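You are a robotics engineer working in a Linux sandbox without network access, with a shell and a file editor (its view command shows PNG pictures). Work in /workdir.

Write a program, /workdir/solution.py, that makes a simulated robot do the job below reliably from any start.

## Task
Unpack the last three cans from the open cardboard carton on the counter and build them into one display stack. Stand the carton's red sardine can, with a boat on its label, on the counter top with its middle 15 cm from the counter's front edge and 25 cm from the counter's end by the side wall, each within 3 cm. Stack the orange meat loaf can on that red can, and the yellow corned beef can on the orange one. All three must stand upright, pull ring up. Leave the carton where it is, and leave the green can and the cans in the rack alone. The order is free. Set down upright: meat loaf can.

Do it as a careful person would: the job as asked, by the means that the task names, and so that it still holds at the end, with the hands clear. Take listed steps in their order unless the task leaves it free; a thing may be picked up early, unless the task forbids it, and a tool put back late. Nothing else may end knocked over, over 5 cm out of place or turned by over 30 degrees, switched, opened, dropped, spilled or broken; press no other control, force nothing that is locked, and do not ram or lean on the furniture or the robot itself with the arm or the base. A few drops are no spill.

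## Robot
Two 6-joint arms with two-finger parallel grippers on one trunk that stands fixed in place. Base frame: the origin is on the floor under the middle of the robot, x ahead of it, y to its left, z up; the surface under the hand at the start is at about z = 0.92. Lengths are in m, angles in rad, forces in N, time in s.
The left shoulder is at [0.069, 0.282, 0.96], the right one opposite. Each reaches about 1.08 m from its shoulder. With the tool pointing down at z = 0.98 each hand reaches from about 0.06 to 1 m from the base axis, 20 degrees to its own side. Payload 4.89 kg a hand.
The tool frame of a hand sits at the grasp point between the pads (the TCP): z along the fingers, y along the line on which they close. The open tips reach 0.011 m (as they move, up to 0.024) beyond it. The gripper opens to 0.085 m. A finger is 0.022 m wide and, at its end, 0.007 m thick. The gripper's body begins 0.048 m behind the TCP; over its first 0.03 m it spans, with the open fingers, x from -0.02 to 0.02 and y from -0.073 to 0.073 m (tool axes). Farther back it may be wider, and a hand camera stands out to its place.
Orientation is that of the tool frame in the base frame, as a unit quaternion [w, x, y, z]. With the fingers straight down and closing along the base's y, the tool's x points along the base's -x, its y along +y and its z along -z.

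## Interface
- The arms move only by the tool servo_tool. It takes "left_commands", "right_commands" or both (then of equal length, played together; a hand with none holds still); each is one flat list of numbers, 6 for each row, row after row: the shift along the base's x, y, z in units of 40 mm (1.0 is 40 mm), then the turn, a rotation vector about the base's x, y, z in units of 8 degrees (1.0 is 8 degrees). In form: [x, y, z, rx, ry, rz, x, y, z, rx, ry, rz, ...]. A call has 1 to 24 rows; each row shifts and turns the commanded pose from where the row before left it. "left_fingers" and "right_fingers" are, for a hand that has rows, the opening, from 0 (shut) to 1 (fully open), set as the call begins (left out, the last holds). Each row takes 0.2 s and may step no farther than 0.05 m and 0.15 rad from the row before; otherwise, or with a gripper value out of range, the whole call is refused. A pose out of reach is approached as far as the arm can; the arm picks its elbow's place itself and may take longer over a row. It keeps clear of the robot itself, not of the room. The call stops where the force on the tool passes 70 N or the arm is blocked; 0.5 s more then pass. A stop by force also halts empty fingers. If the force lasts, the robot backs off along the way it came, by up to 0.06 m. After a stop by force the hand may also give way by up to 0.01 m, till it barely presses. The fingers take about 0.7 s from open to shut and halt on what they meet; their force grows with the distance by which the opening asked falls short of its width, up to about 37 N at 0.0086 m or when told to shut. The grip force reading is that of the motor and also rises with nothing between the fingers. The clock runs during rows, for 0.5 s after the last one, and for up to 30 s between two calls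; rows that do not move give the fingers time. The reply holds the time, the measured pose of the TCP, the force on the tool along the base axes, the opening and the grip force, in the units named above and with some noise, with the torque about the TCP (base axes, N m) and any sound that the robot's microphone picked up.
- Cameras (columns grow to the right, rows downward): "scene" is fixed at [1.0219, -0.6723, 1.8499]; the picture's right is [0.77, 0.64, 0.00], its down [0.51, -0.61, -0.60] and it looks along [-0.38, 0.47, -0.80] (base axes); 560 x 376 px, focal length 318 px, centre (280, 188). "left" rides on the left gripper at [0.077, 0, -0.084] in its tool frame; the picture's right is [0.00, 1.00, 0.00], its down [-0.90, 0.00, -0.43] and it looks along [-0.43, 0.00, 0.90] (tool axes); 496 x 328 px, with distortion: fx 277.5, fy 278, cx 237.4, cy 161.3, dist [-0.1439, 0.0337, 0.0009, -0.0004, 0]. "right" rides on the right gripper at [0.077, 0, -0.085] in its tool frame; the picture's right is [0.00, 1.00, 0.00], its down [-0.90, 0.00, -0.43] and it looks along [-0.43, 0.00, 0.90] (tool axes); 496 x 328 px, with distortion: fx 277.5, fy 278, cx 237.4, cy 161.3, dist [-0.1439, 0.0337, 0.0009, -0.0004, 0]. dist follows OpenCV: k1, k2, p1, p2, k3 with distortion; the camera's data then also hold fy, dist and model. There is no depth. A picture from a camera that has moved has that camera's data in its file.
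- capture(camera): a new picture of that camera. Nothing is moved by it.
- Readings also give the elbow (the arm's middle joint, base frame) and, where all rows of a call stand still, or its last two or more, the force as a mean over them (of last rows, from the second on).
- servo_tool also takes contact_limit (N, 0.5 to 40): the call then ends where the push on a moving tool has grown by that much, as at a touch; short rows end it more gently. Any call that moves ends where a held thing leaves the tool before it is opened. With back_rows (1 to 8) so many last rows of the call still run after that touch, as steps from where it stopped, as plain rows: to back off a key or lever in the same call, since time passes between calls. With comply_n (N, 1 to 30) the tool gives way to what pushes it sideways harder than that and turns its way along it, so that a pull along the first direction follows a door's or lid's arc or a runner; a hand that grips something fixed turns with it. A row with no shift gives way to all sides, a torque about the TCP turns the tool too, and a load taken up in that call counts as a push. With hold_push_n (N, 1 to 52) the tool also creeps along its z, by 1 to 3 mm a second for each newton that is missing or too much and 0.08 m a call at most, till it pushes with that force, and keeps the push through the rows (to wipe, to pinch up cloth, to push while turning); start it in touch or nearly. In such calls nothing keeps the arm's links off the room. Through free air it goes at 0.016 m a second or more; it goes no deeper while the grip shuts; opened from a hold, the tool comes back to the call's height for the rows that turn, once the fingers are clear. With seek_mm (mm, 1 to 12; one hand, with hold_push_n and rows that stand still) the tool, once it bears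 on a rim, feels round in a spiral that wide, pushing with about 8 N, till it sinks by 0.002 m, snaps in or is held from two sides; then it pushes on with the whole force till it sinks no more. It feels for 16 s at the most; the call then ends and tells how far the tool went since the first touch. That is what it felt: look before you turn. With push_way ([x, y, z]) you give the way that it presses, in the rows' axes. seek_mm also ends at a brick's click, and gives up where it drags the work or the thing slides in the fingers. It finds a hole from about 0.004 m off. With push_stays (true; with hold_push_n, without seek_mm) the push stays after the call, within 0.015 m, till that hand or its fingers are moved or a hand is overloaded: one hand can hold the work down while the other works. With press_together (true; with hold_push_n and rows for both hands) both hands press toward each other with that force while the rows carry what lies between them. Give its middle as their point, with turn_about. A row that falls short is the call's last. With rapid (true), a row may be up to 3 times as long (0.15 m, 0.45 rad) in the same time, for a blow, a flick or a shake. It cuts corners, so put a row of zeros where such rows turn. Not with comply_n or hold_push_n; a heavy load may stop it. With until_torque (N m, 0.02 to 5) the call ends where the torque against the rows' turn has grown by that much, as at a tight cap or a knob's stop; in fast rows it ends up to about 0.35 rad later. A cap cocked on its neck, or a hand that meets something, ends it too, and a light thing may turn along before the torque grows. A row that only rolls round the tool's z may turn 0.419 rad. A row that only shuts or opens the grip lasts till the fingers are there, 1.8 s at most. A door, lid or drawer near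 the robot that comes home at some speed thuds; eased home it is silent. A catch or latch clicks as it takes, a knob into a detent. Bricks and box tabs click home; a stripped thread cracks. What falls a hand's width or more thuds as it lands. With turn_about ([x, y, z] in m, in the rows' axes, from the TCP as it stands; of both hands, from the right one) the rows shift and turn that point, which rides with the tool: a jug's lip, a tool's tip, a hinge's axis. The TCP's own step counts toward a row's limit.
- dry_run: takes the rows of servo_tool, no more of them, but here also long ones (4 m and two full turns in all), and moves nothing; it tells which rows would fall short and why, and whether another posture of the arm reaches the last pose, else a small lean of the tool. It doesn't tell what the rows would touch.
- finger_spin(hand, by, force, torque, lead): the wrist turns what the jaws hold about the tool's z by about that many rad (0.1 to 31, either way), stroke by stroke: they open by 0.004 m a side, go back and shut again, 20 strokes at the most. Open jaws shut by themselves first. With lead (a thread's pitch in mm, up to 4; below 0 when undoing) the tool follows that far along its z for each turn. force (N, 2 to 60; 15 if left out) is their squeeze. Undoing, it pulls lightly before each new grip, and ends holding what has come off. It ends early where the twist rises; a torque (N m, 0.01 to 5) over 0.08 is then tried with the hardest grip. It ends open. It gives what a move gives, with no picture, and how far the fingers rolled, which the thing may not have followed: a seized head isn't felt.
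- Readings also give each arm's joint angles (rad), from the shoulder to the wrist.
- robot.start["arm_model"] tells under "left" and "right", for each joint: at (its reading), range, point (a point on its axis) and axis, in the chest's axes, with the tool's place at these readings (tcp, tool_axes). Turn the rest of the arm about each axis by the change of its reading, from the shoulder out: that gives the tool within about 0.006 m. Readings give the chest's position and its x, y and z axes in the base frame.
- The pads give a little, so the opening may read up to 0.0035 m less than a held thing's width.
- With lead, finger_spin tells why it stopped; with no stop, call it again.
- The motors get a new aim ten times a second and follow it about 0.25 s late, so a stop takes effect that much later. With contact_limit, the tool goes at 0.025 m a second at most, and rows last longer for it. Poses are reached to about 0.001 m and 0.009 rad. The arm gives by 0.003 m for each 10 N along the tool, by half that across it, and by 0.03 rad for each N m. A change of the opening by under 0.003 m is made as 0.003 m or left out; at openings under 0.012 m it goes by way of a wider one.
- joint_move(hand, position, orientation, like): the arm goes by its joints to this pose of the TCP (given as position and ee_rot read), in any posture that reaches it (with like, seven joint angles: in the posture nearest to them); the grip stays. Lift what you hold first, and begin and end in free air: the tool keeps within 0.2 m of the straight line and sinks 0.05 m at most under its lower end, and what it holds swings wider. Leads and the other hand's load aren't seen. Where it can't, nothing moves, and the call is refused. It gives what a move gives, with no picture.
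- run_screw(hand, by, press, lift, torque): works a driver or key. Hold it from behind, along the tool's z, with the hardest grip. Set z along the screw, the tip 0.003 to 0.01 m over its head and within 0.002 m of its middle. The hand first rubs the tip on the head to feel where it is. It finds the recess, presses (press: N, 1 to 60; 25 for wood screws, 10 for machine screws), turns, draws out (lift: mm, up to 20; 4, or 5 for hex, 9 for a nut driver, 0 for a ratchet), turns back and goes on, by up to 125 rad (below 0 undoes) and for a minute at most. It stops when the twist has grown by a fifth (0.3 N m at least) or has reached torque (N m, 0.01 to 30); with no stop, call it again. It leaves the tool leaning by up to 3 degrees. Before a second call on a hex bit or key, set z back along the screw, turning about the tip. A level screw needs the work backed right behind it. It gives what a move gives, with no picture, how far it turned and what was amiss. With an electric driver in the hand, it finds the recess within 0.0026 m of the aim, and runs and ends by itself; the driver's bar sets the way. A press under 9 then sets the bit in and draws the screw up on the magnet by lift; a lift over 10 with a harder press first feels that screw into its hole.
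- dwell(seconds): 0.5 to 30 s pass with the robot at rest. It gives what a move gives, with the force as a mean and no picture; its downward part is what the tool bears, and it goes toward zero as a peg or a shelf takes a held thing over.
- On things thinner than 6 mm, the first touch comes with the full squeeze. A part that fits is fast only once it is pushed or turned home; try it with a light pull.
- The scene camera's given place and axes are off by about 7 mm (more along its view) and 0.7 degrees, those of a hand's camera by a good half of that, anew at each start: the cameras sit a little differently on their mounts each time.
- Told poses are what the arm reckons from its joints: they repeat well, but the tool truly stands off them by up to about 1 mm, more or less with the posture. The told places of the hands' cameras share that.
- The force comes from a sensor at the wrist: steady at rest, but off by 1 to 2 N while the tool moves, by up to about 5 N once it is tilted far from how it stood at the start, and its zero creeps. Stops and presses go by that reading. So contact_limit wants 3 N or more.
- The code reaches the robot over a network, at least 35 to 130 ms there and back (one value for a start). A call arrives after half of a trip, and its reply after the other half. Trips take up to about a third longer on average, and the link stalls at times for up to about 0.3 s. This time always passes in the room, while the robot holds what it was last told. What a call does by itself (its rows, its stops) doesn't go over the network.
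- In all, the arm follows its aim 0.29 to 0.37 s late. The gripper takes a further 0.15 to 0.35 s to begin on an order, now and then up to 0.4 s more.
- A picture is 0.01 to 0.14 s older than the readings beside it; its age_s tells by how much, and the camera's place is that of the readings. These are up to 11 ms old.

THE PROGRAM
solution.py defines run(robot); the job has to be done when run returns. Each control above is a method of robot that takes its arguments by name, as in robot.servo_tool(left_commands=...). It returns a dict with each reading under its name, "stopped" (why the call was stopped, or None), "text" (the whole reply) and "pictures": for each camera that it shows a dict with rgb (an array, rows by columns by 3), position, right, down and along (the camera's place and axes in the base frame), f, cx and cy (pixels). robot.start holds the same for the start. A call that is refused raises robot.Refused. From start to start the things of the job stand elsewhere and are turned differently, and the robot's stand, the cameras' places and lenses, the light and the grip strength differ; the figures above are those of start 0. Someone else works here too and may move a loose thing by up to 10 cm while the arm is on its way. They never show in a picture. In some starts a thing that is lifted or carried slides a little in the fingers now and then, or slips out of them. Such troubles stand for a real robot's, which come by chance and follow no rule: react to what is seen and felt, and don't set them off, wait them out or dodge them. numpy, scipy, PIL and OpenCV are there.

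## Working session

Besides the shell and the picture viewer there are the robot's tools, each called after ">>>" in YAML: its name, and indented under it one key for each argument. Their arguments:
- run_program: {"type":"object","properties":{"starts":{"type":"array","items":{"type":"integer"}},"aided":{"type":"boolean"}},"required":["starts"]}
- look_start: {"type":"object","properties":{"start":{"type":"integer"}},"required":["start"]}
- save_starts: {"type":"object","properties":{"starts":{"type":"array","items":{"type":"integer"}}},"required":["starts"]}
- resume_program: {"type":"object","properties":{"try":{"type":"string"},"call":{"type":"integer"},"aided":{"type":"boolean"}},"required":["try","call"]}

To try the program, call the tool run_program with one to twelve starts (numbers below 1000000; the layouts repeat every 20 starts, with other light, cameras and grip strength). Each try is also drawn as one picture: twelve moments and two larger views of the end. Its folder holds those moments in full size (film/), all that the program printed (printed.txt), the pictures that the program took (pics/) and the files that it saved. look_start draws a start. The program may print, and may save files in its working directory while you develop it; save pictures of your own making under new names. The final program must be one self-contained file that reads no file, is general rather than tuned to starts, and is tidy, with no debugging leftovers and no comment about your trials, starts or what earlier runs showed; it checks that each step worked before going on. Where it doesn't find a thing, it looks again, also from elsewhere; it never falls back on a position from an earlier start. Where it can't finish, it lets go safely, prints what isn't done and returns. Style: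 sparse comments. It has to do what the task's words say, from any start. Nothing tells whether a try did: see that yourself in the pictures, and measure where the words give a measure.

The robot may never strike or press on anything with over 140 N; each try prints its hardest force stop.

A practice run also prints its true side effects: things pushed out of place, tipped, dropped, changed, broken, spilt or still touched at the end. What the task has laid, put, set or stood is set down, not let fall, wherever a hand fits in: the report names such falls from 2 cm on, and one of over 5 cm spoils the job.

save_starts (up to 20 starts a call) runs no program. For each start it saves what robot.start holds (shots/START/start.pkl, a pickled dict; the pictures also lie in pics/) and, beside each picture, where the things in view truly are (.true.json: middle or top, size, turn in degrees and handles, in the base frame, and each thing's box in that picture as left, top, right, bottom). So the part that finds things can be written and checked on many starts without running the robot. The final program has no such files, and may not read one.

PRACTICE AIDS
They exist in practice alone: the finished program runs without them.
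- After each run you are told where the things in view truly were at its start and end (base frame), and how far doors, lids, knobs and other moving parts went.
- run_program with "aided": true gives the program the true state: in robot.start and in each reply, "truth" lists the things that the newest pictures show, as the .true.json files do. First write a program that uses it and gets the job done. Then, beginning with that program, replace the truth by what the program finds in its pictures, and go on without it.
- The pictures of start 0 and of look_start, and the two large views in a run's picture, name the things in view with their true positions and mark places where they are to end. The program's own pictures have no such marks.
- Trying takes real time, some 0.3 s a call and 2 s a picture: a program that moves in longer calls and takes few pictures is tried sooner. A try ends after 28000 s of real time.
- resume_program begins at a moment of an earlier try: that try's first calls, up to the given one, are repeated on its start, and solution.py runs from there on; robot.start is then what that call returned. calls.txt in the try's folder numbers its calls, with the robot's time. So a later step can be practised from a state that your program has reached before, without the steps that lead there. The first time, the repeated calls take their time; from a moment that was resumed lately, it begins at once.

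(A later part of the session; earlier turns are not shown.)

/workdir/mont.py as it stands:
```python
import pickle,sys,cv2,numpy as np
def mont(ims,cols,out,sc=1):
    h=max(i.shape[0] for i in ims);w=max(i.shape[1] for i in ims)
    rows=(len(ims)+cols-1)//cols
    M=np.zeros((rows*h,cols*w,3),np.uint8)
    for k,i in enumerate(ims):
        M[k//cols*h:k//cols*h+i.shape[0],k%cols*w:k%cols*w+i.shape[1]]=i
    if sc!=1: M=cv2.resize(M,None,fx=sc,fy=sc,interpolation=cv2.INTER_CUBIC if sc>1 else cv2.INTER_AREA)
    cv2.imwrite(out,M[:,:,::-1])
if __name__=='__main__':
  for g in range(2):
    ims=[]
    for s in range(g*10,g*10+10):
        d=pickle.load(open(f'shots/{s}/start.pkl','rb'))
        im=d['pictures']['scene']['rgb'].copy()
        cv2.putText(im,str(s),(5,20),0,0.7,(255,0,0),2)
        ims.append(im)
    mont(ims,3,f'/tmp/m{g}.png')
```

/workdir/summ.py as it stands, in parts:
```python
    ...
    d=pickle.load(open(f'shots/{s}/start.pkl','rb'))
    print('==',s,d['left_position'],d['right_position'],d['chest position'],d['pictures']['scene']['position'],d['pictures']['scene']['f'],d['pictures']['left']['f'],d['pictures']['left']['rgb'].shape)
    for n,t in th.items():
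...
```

View /tmp/m0.png

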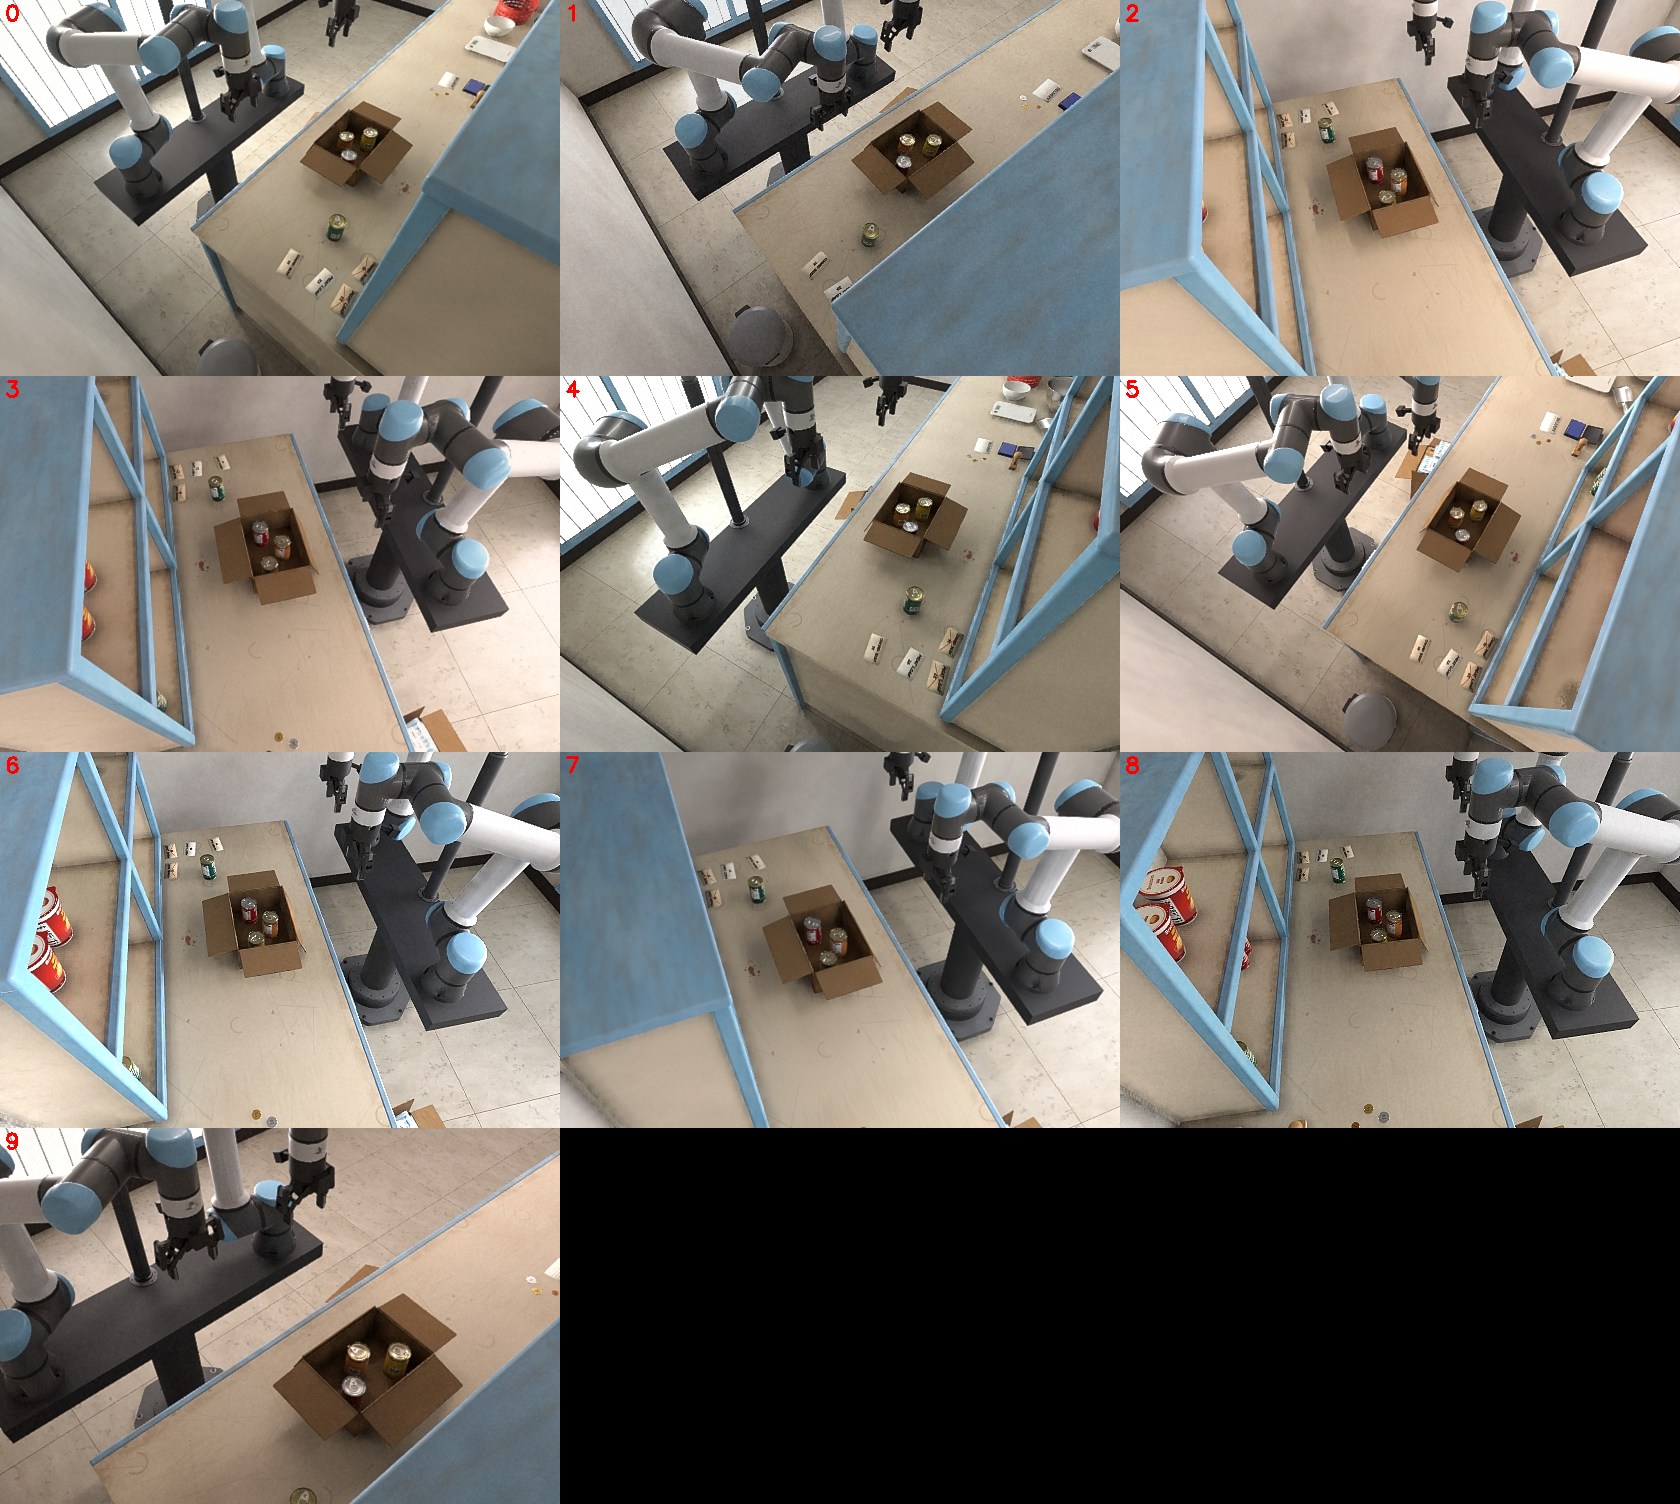

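View /tmp/m1.png

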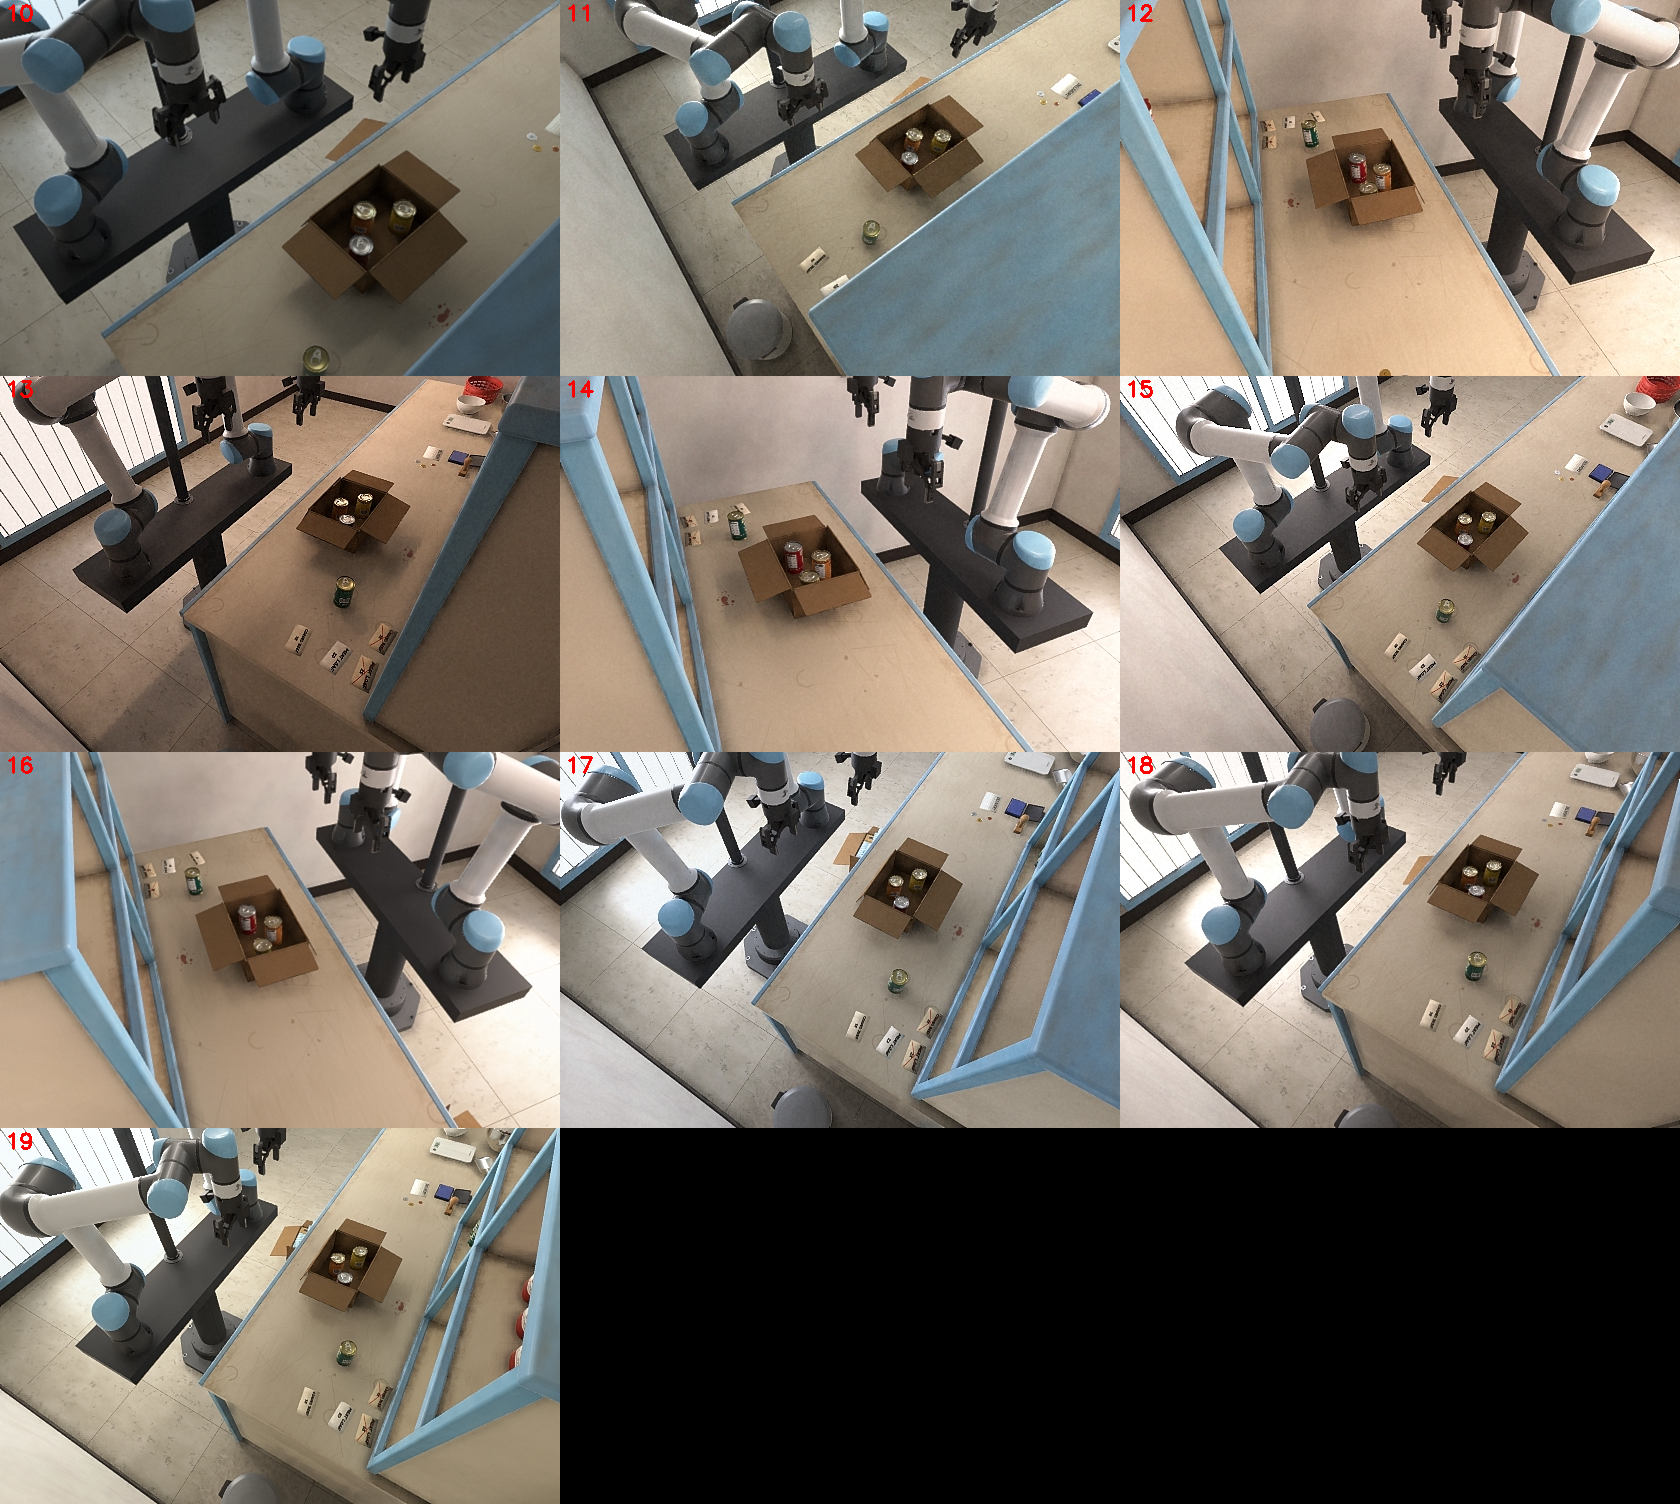

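```bash
cd /workdir; cat > m2.py <<'E'
from mont import *
for c in ['right','left']:
    ims=[]
    for s in range(20):
        d=pickle.load(open(f'shots/{s}/start.pkl','rb'))
        im=d['pictures'][c]['rgb'].copy()
        cv2.putText(im,str(s),(5,20),0,0.7,(255,0,0),2)
        ims.append(im)
        p=d['pictures'][c]
        if c=='right': print(s,p['f'],p['fy'],p['cx'],p['cy'],p['dist'],p['position']-d['right_position'],p['along'])
    mont(ims,4,f'/tmp/m_{c}.png')
E
python3 m2.py
```

```text
0 277.5 278.0 237.4 161.3 [-0.1439  0.0337  0.0009 -0.0004  0.    ] [-0.0776  0.0008  0.0846] [ 0.4323  0.0025 -0.9017]
1 277.5 278.0 237.4 161.3 [-0.1439  0.0337  0.0009 -0.0004  0.    ] [-0.0764 -0.0005  0.0844] [ 0.4301 -0.0013 -0.9028]
2 277.5 278.0 237.4 161.3 [-0.1439  0.0337  0.0009 -0.0004  0.    ] [-0.0779 -0.0008  0.0846] [ 4.335e-01 -3.000e-04 -9.011e-01]
3 277.5 278.0 237.4 161.3 [-0.1439  0.0337  0.0009 -0.0004  0.    ] [-0.078   0.0002  0.0847] [ 4.304e-01 -2.000e-04 -9.026e-01]
4 277.5 278.0 237.4 161.3 [-0.1439  0.0337  0.0009 -0.0004  0.    ] [-0.0774  0.001   0.0844] [ 0.4287 -0.0018 -0.9035]
5 277.5 278.0 237.4 161.3 [-0.1439  0.0337  0.0009 -0.0004  0.    ] [-0.0771 -0.0009  0.0849] [ 4.298e-01 -2.000e-04 -9.030e-01]
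6 277.5 278.0 237.4 161.3 [-0.1439  0.0337  0.0009 -0.0004  0.    ] [-0.0772 -0.0011  0.0848] [ 4.303e-01  5.000e-04 -9.027e-01]
7 277.5 278.0 237.4 161.3 [-0.1439  0.0337  0.0009 -0.0004  0.    ] [-0.0768  0.0008  0.0848] [ 4.313e-01 -6.000e-04 -9.022e-01]
8 277.5 278.0 237.4 161.3 [-0.1439  0.0337  0.0009 -0.0004  0.    ] [-0.0779  0.      0.0845] [ 4.322e-01 -3.000e-04 -9.018e-01]
9 277.5 278.0 237.4 161.3 [-0.1439  0.0337  0.0009 -0.0004  0.    ] [-0.0778  0.0001  0.0846] [ 0.4307 -0.     -0.9025]
10 277.5 278.0 237.4 161.3 [-0.1439  0.0337  0.0009 -0.0004  0.    ] [-0.076   0.0003  0.0848] [ 4.301e-01  8.000e-04 -9.028e-01]
11 277.5 278.0 237.4 161.3 [-0.1439  0.0337  0.0009 -0.0004  0.    ] [-0.0761 -0.0005  0.0848] [ 4.305e-01 -8.000e-04 -9.026e-01]
12 277.5 278.0 237.4 161.3 [-0.1439  0.0337  0.0009 -0.0004  0.    ] [-0.0774  0.0007  0.0846] [ 4.310e-01 -2.000e-04 -9.024e-01]
13 277.5 278.0 237.4 161.3 [-0.1439  0.0337  0.0009 -0.0004  0.    ] [-0.0771  0.0006  0.0848] [ 4.284e-01 -3.000e-04 -9.035e-01]
14 277.5 278.0 237.4 161.3 [-0.1439  0.0337  0.0009 -0.0004  0.    ] [-0.0772 -0.0015  0.0845] [ 4.299e-01 -3.000e-04 -9.029e-01]
15 277.5 278.0 237.4 161.3 [-0.1439  0.0337  0.0009 -0.0004  0.    ] [-0.0762 -0.0006  0.0847] [ 4.309e-01 -6.000e-04 -9.023e-01]
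16 277.5 278.0 237.4 161.3 [-0.1439  0.0337  0.0009 -0.0004  0.    ] [-0.0771 -0.0005  0.0846] [ 4.290e-01 -9.000e-04 -9.034e-01]
17 277.5 278.0 237.4 161.3 [-0.1439  0.0337  0.0009 -0.0004  0.    ] [-0.0762  0.0007  0.0847] [ 0.4309 -0.001  -0.9024]
18 277.5 278.0 237.4 161.3 [-0.1439  0.0337  0.0009 -0.0004  0.    ] [-0.0767 -0.0008  0.0848] [ 4.299e-01  9.000e-04 -9.028e-01]
19 277.5 278.0 237.4 161.3 [-0.1439  0.0337  0.0009 -0.0004  0.    ] [-0.0756 -0.0002  0.0847] [ 4.300e-01  4.000e-04 -9.028e-01]
```

View /tmp/m_right.png

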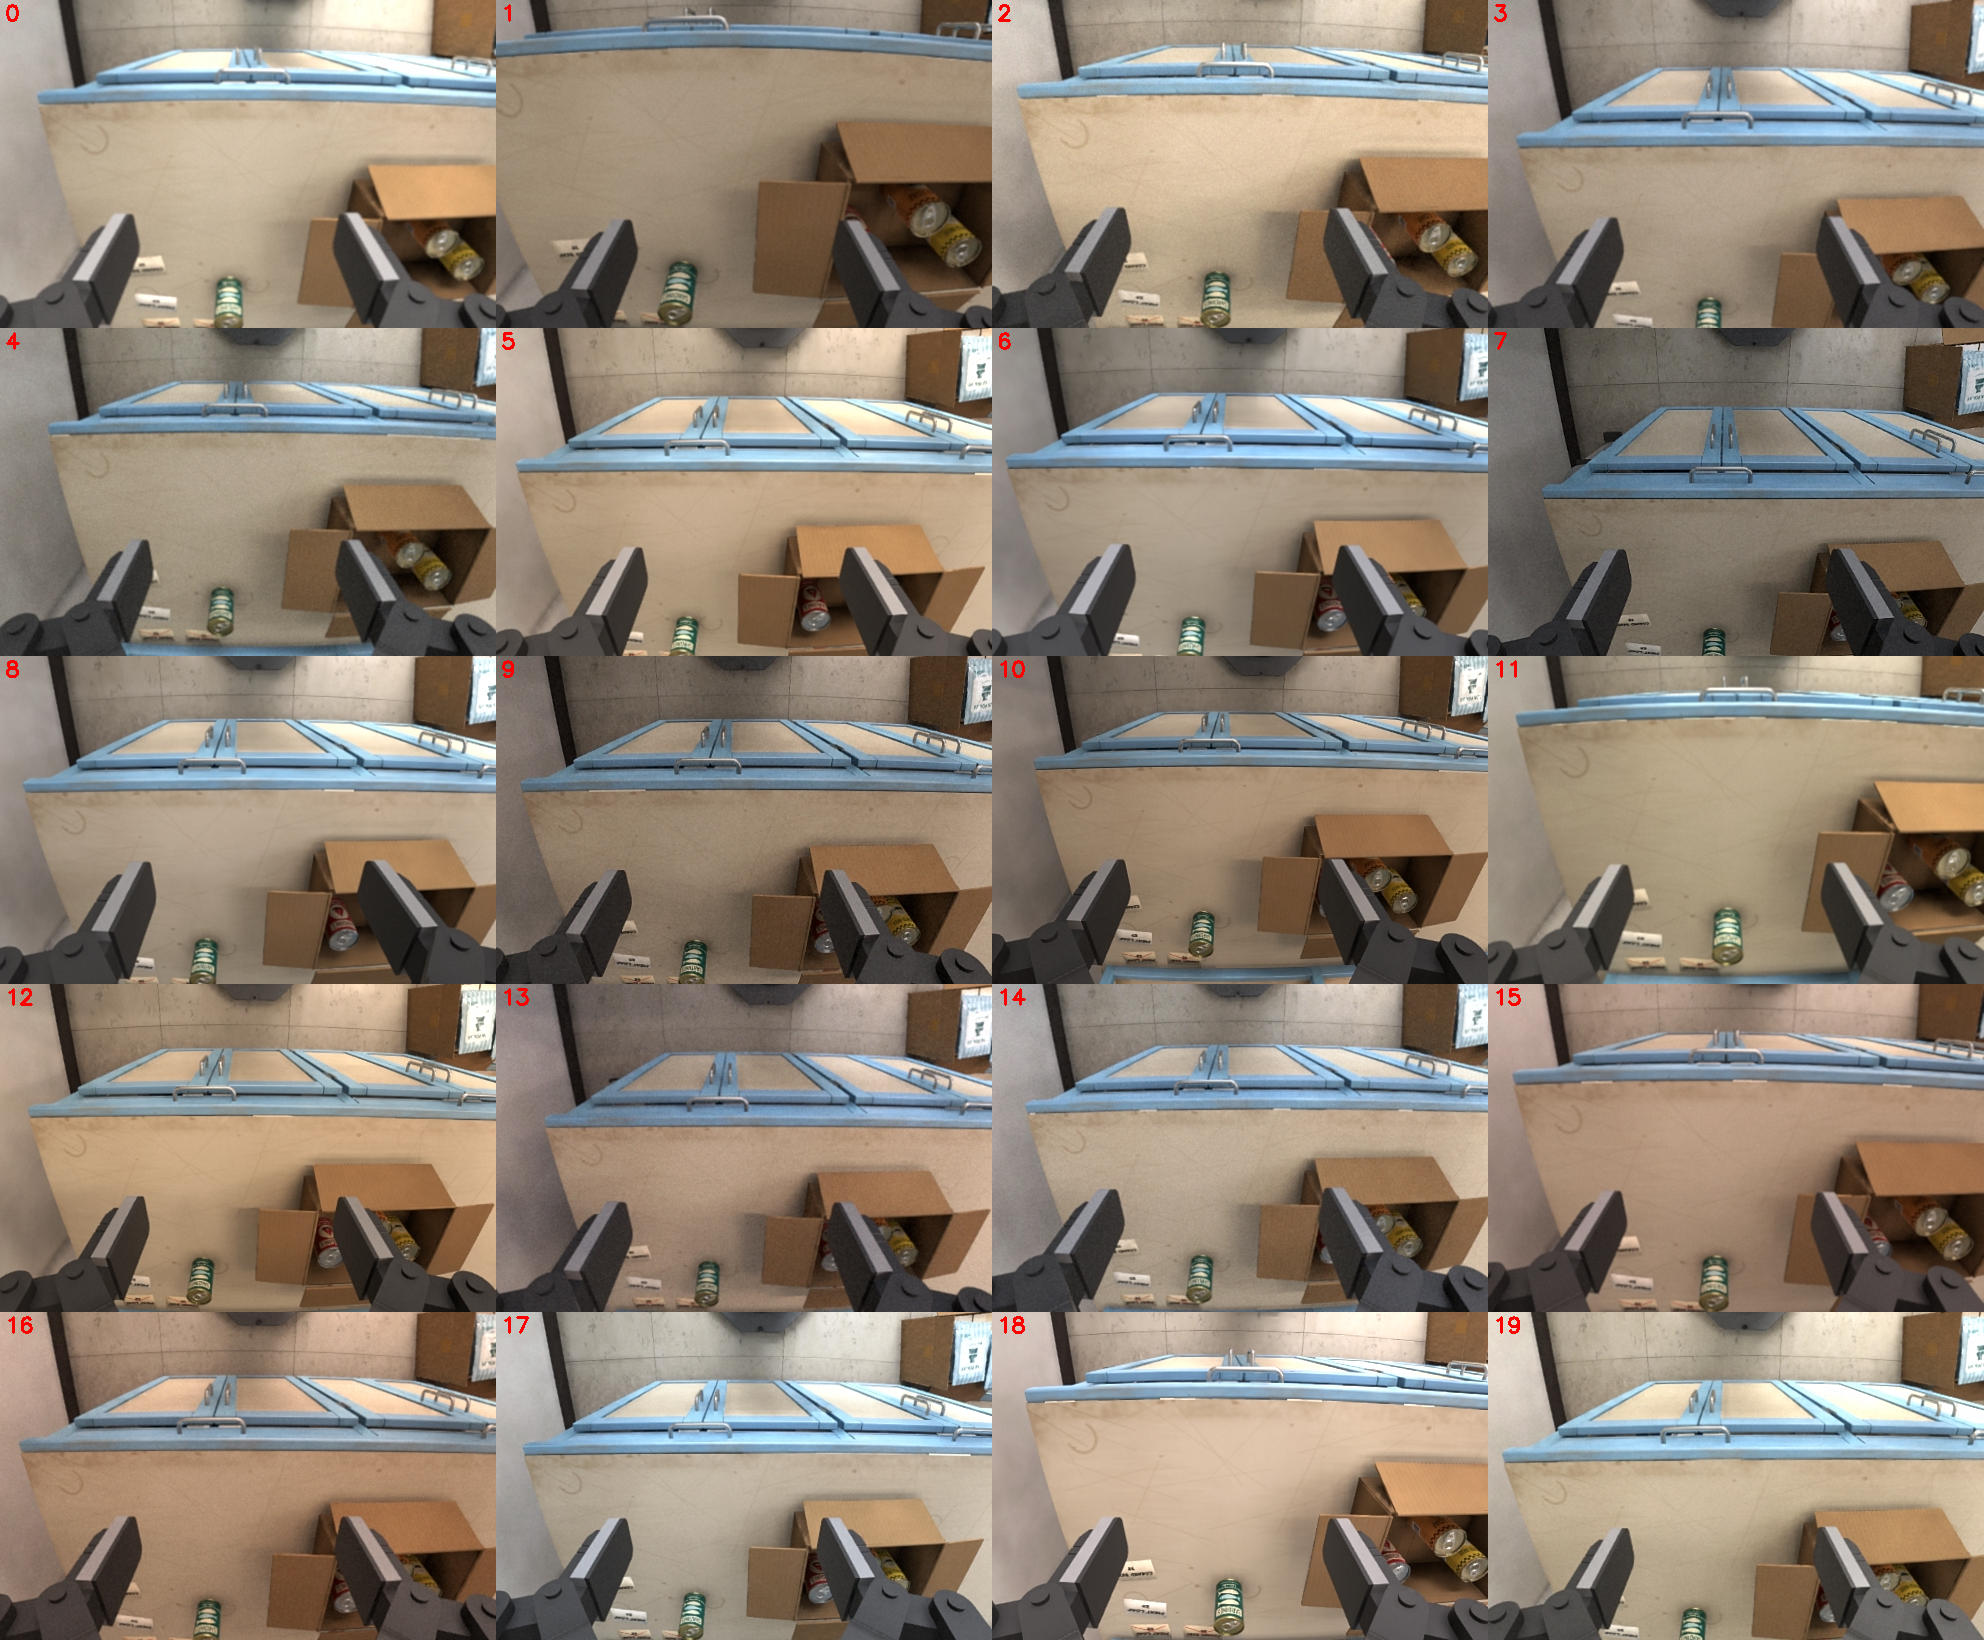

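>>> look_start:
  start: 4

```text
t: 0.0
left_position: [0.4323, 0.3569, 1.2548]
left_ee_rot: [0.0, 0.0, 1.0, -0.001]
left_ft_force: [0.0, 0.0, 0.0]
left_torque: [0.0, 0.0, 0.0]
left_width: 0.0852
left_grip_force: 0.1
left_joint angles: [-0.195, -0.279, 0.0, 1.517, 1.237, 1.569, -0.197]
left_elbow: [-0.054, 0.3899, 1.3678]
right_position: [0.3798, -0.08, 1.2777]
right_ee_rot: [-0.001, 0.0, 1.0, 0.0]
right_ft_force: [0.0, 0.0, 0.0]
right_torque: [0.0, 0.0, 0.0]
right_width: 0.0852
right_grip_force: 0.1
right_joint angles: [0.525, -0.049, 0.0, 1.267, 1.218, 1.571, 0.525]
right_elbow: [0.039, -0.4243, 1.3848]
chest position: [0.0, -0.0, 0.9601]
chest axes: [[1.0, -0.0002, 0.0], [0.0002, 1.0, 0.0], [0.0, 0.0, 1.0]]
pictures: runs/002_start4/pics/000_scene.png, runs/002_start4/pics/000_right.png, runs/002_start4/pics/000_left.png
```

```bash
cd /workdir; python3 -c "
import cv2
for c in ['scene','right']:
    im=cv2.imread(f'runs/002_start4/pics/000_{c}.png'); cv2.imwrite(f'/tmp/{c}.png',cv2.resize(im,None,fx=2.5,fy=2.5,interpolation=cv2.INTER_CUBIC))
"; ls runs/*
```

```text
pics
```

View /tmp/right.png

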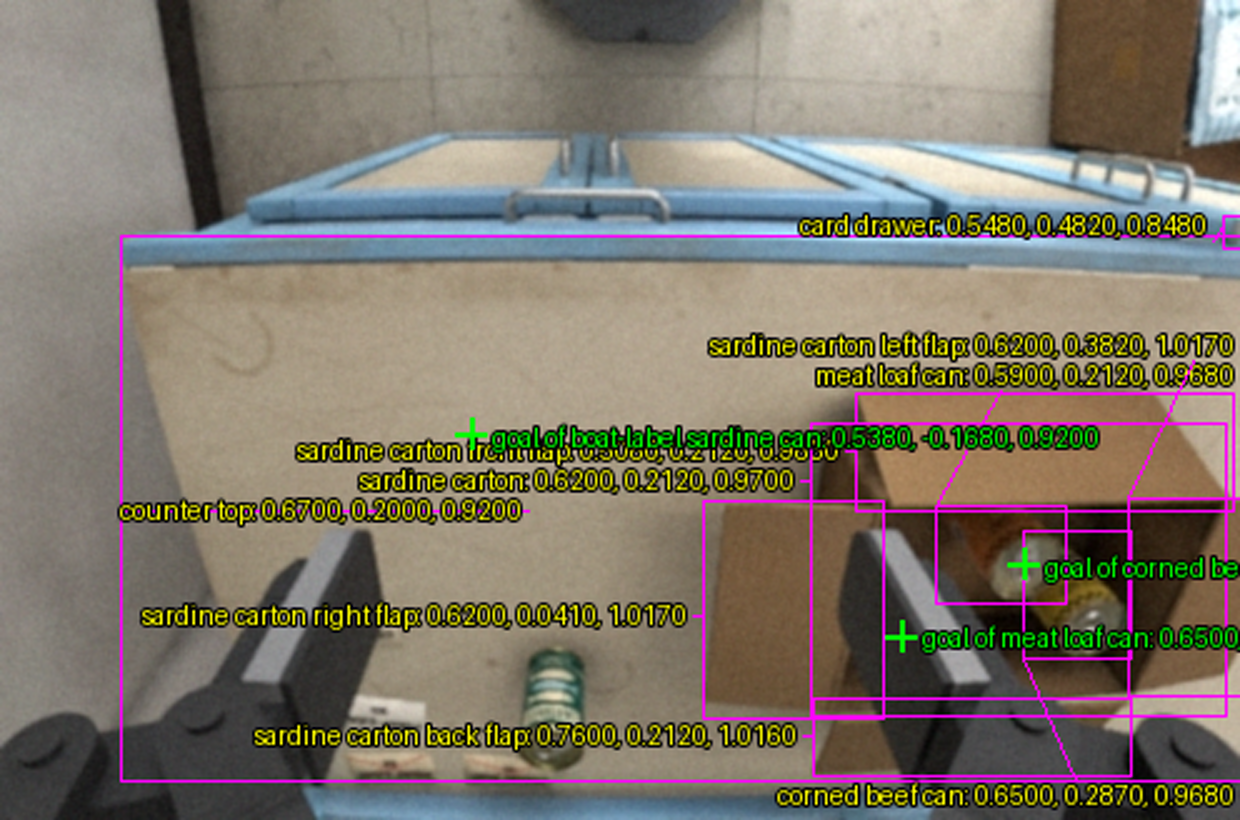

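```bash
cd /workdir; cat > kin.py <<'E'
import pickle,numpy as np
from scipy.spatial.transform import Rotation as Rot
d=pickle.load(open('shots/0/start.pkl','rb'))
def fk(m,q):
    R=np.eye(3);t=np.zeros(3)
    for i in range(7):
        a=np.array(m['axis'][i]);
        if not a.any(): continue
        p=np.array(m['point'][i]); r=Rot.from_rotvec(a/np.linalg.norm(a)*(q[i]-m['at'][i])).as_matrix()
        t=t+R@(p-r@p);R=R@r
    return R@m['tcp']+t+[0,0,.96],R@np.array(m['tool_axes']).T
def tool(yaw,tilt):
    return Rot.from_euler('ZY',[yaw,-tilt]).as_matrix()@np.diag([-1,1,-1.])
from scipy.optimize import least_squares
def ik(m,p,R,q0):
    idx=[0,1,3,4,5,6]
    def f(x):
        q=np.zeros(7);q[idx]=x;pp,RR=fk(m,q)
        return np.r_[pp-p,0.3*Rot.from_matrix(RR@R.T).as_rotvec()]
    r=least_squares(f,np.array(q0)[idx]);return r.x,np.linalg.norm(r.fun)
if __name__=='__main__':
  for h in ['left','right']:
    m=d['arm_model'][h]
    for p in [(0.588,-0.268,1.0),(0.588,-0.268,1.1),(0.588,-0.268,1.2),(0.638,-0.218,1.2),(0.75,0.247,0.985),(0.75,0.247,1.12),(0.75,0.097,1.12),(0.7,0.143,1.12),(0.7,0.037,1.12)]:
        yaw=np.arctan2(p[1]-m['point'][0][1],p[0]-.06)
        print(h,p,[ (t,round(ik(m,np.array(p),tool(yaw,np.radians(t)),m['at'])[1],3)) for t in (0,10,20,30,40)])
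E
python3 kin.py
cat > cam.py <<'E'
import numpy as np,cv2
def proj(p,X):
    X=np.atleast_2d(X)-np.array(p['position'])
    x=X@np.array(p['right']);y=X@np.array(p['down']);z=X@np.array(p['along'])
    x=x/z;y=y/z
    if 'dist' in p:
        k1,k2,p1,p2,k3=p['dist'];r2=x*x+y*y;s=1+k1*r2+k2*r2**2+k3*r2**3
        x,y=x*s+2*p1*x*y+p2*(r2+2*x*x),y*s+p1*(r2+2*y*y)+2*p2*x*y
    return np.c_[p['f']*x+p['cx'],p.get('fy',p['f'])*y+p['cy']]
def ortho(p,z,x0,x1,y0,y1,res):
    xs=np.arange(x0,x1,res);ys=np.arange(y0,y1,res)
    X,Y=np.meshgrid(xs,ys,indexing='ij')
    uv=proj(p,np.c_[X.ravel(),Y.ravel(),np.full(X.size,z)]).astype(np.float32).reshape(*X.shape,2)
    return cv2.remap(p['rgb'],uv[...,0],uv[...,1],cv2.INTER_CUBIC)
E
cat > m3.py <<'E'
from mont import *; from cam import *; import json
ims=[]
for s in [0,2,4,9,11,15]:
    d=pickle.load(open(f'shots/{s}/start.pkl','rb'))
    t=[t for t in json.load(open(f'shots/{s}/pics/000_right.true.json'))['things'] if t['name']=='counter top'][0]['top']
    fx,ey=t[0]-.27,t[1]-.6
    im=ortho(d['pictures']['right'],.92,fx-.1,fx+.3,ey-.1,ey+.4,.001)
    cv2.line(im,(100,0),(100,400),(255,0,0));cv2.line(im,(0,100),(500,100),(255,0,0))
    cv2.line(im,(82,0),(82,400),(0,255,0));cv2.line(im,(0,88),(500,88),(0,255,0))
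    ims.append(im)
mont(ims,3,'/tmp/m.png')
E
python3 m3.py
```

```text
left (0.588, -0.268, 1.0) [(0, np.float64(0.0)), (10, np.float64(0.0)), (20, np.float64(0.0)), (30, np.float64(0.0)), (40, np.float64(0.0))]
left (0.588, -0.268, 1.1) [(0, np.float64(0.023)), (10, np.float64(0.0)), (20, np.float64(0.0)), (30, np.float64(0.0)), (40, np.float64(0.0))]
left (0.588, -0.268, 1.2) [(0, np.float64(0.06)), (10, np.float64(0.026)), (20, np.float64(0.0)), (30, np.float64(0.0)), (40, np.float64(0.0))]
left (0.638, -0.218, 1.2) [(0, np.float64(0.056)), (10, np.float64(0.022)), (20, np.float64(0.0)), (30, np.float64(0.0)), (40, np.float64(0.0))]
left (0.75, 0.247, 0.985) [(0, np.float64(0.0)), (10, np.float64(0.0)), (20, np.float64(0.0)), (30, np.float64(0.0)), (40, np.float64(0.0))]
left (0.75, 0.247, 1.12) [(0, np.float64(0.0)), (10, np.float64(0.0)), (20, np.float64(0.0)), (30, np.float64(0.0)), (40, np.float64(0.0))]
left (0.75, 0.097, 1.12) [(0, np.float64(0.0)), (10, np.float64(0.0)), (20, np.float64(0.0)), (30, np.float64(0.0)), (40, np.float64(0.0))]
left (0.7, 0.143, 1.12) [(0, np.float64(0.0)), (10, np.float64(0.0)), (20, np.float64(0.0)), (30, np.float64(0.0)), (40, np.float64(0.0))]
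left (0.7, 0.037, 1.12) [(0, np.float64(0.0)), (10, np.float64(0.0)), (20, np.float64(0.0)), (30, np.float64(0.0)), (40, np.float64(0.0))]
right (0.588, -0.268, 1.0) [(0, np.float64(0.0)), (10, np.float64(0.0)), (20, np.float64(0.0)), (30, np.float64(0.0)), (40, np.float64(0.0))]
right (0.588, -0.268, 1.1) [(0, np.float64(0.0)), (10, np.float64(0.0)), (20, np.float64(0.0)), (30, np.float64(0.0)), (40, np.float64(0.0))]
right (0.588, -0.268, 1.2) [(0, np.float64(0.0)), (10, np.float64(0.0)), (20, np.float64(0.0)), (30, np.float64(0.0)), (40, np.float64(0.0))]
right (0.638, -0.218, 1.2) [(0, np.float64(0.0)), (10, np.float64(0.0)), (20, np.float64(0.0)), (30, np.float64(0.0)), (40, np.float64(0.0))]
right (0.75, 0.247, 0.985) [(0, np.float64(0.056)), (10, np.float64(0.022)), (20, np.float64(0.0)), (30, np.float64(0.0)), (40, np.float64(0.0))]
right (0.75, 0.247, 1.12) [(0, np.float64(0.092)), (10, np.float64(0.058)), (20, np.float64(0.025)), (30, np.float64(0.0)), (40, np.float64(0.0))]
right (0.75, 0.097, 1.12) [(0, np.float64(0.027)), (10, np.float64(0.0)), (20, np.float64(0.0)), (30, np.float64(0.0)), (40, np.float64(0.0))]
right (0.7, 0.143, 1.12) [(0, np.float64(0.02)), (10, np.float64(0.0)), (20, np.float64(0.0)), (30, np.float64(0.0)), (40, np.float64(0.0))]
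right (0.7, 0.037, 1.12) [(0, np.float64(0.0)), (10, np.float64(0.0)), (20, np.float64(0.0)), (30, np.float64(0.0)), (40, np.float64(0.0))]
```

View /tmp/m.png

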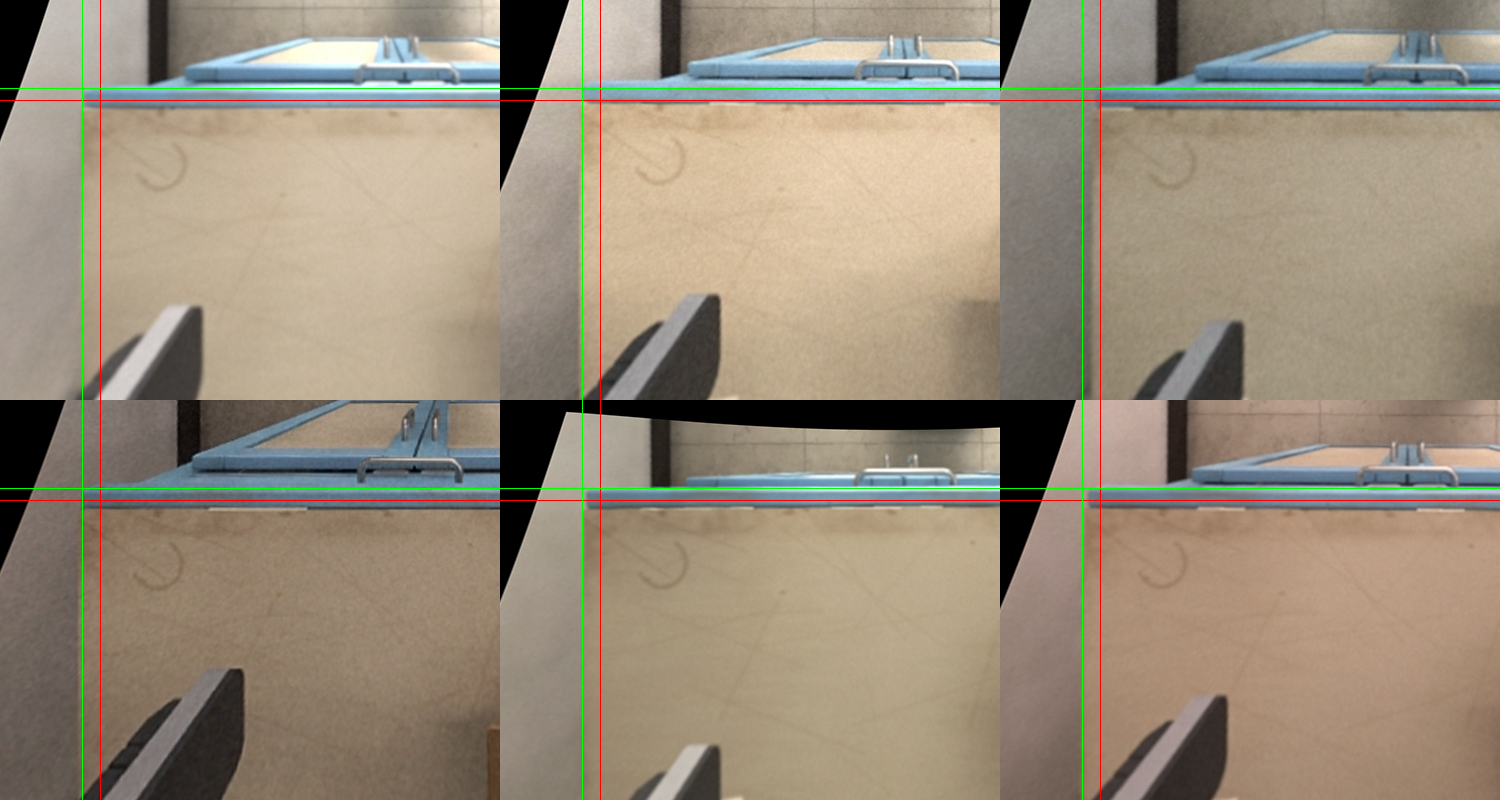

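```bash
cd /workdir; cat > solution.py <<'E'
import numpy as np
from scipy.spatial.transform import Rotation as Rot
def tool(yaw,tilt=0.):
    return Rot.from_euler('ZY',[yaw,-tilt]).as_matrix()@np.diag([-1,1,-1.])
class B:
    def __init__(s,r):
        s.r=r;s.last=dict(r.start);s.T={};s.upd(r.start)
    def upd(s,o):
        s.last.update(o)
        for t in o.get('truth',[]):
            if t['name'] in s.T and 'size' in t and 'centre' in t and np.linalg.norm(np.subtract(t['centre'],s.T[t['name']]['centre']))>.003: print('  moved',o.get('t'),t['name'],t['centre'],t.get('tilt'))
            s.T[t['name']]=t
        return o
    def pose(s,h):
        w,x,y,z=s.last[h+'_ee_rot'];return np.array(s.last[h+'_position']),Rot.from_quat([x,y,z,w]).as_matrix()
    def go(s,h,ps,R=None,step=.03,**k):
        p0,R0=s.pose(h);rows=[]
        ps=np.atleast_2d(ps)
        for i,p in enumerate(ps):
            rv=Rot.from_matrix(R@R0.T).as_rotvec() if R is not None and i==len(ps)-1 else np.zeros(3)
            n=int(max(np.linalg.norm(p-p0)/step,np.linalg.norm(rv)/.14))+1
            rows+=[np.r_[(p-p0)/n/.04,rv/n/np.radians(8)]]*n;p0=p
        while rows:
            o=s.upd(s.r.servo_tool(**{h+'_commands':np.ravel(rows[:24]).tolist()},**k));rows=rows[24:]
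            print(h,o['t'],np.round(ps[-1],4),o[h+'_position'],'F',o[h+'_ft_force'],'w',o[h+'_width'],o[h+'_grip_force'],o['stopped'],list(o.get('pictures',{})),o.get('sound'))
            if o['stopped']: print(o['text']);break
        return o
    def grip(s,h,w):
        return s.go(h,s.pose(h)[0],**{h+'_fingers':w})
    def cap(s,c):
        return s.upd(s.r.capture(camera=c))
    def c(s,n): return np.array(s.T[n]['centre'])
def pick(b,h,n,yaw):
    c=b.c(n);R=tool(yaw)
    b.go(h,[c[0],c[1],1.12],R,**{h+'_fingers':.85});b.cap(h)
    c=b.c(n)
    if b.T[n]['tilt']>10: print('TILTED',b.T[n]);return False
    b.go(h,[c[0],c[1],1.05],R);b.cap(h)
    c=b.c(n)
    b.go(h,[[c[0],c[1],1.05],[c[0],c[1],c[2]+.014]],R,step=.015)
    o=b.grip(h,0.);b.cap(h)
    b.go(h,[c[0],c[1],1.11],R);b.cap(h)
    return b.last[h+'_width']>.04
def place(b,h,n,xy,z,yaw):
    R=tool(yaw);p=b.pose(h)[0];zz=max(p[2],z+.058+.04)
    b.go(h,[[p[0],p[1],zz],[xy[0]-.05*np.cos(yaw)*-1,xy[1]+.05*np.sin(yaw),zz]],R);b.cap(h)
    if b.last[h+'_width']<.04: return False
    print('held',b.c(n)-b.pose(h)[0],b.T[n]['tilt'])
    b.go(h,[[xy[0],xy[1],zz],[xy[0],xy[1],z+.058+.02]],R);b.cap(h)
    o=b.go(h,[xy[0],xy[1],z+.058-.01],R,step=.004,contact_limit=5)
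    b.grip(h,1.)
    b.go(h,[xy[0],xy[1],z+.058+.11],R);b.cap(h)
    return True
def run(robot):
    b=B(robot)
    top=b.T['counter top']['top'] if 'counter top' in b.T else [.72,.1,.92]
    goal=np.array([top[0]-.132,top[1]-.368])
    cc=b.c('sardine carton')
    relay=np.array([top[0]-.19,cc[1]-.26])
    b.go('right',[.42,-.35,1.25])
    b.go('left',[cc[0],cc[1],1.2]);b.cap('left')
    for i,(n,yaw) in enumerate([('boat-label sardine can',-np.pi/2),('meat loaf can',0),('corned beef can',-np.pi/2)]):
        ok=pick(b,'left',n,yaw) and place(b,'left',n,relay,.92,-.6)
        if ok:
            b.go('left',[cc[0]-.1,cc[1]+.1,1.2])
            ok=pick(b,'right',n,0.3) and place(b,'right',n,goal,.92+.0875*i,0.3)
            if ok: b.go('right',[[.42,goal[1],b.pose('right')[0][2]],[.42,-.35,1.25]])
        if not ok:
            b.upd(robot.dwell(seconds=2));b.cap('scene');b.cap('left');b.cap('right');print('LOST',b.T[n]);return
E
```

```text
(no output)
```

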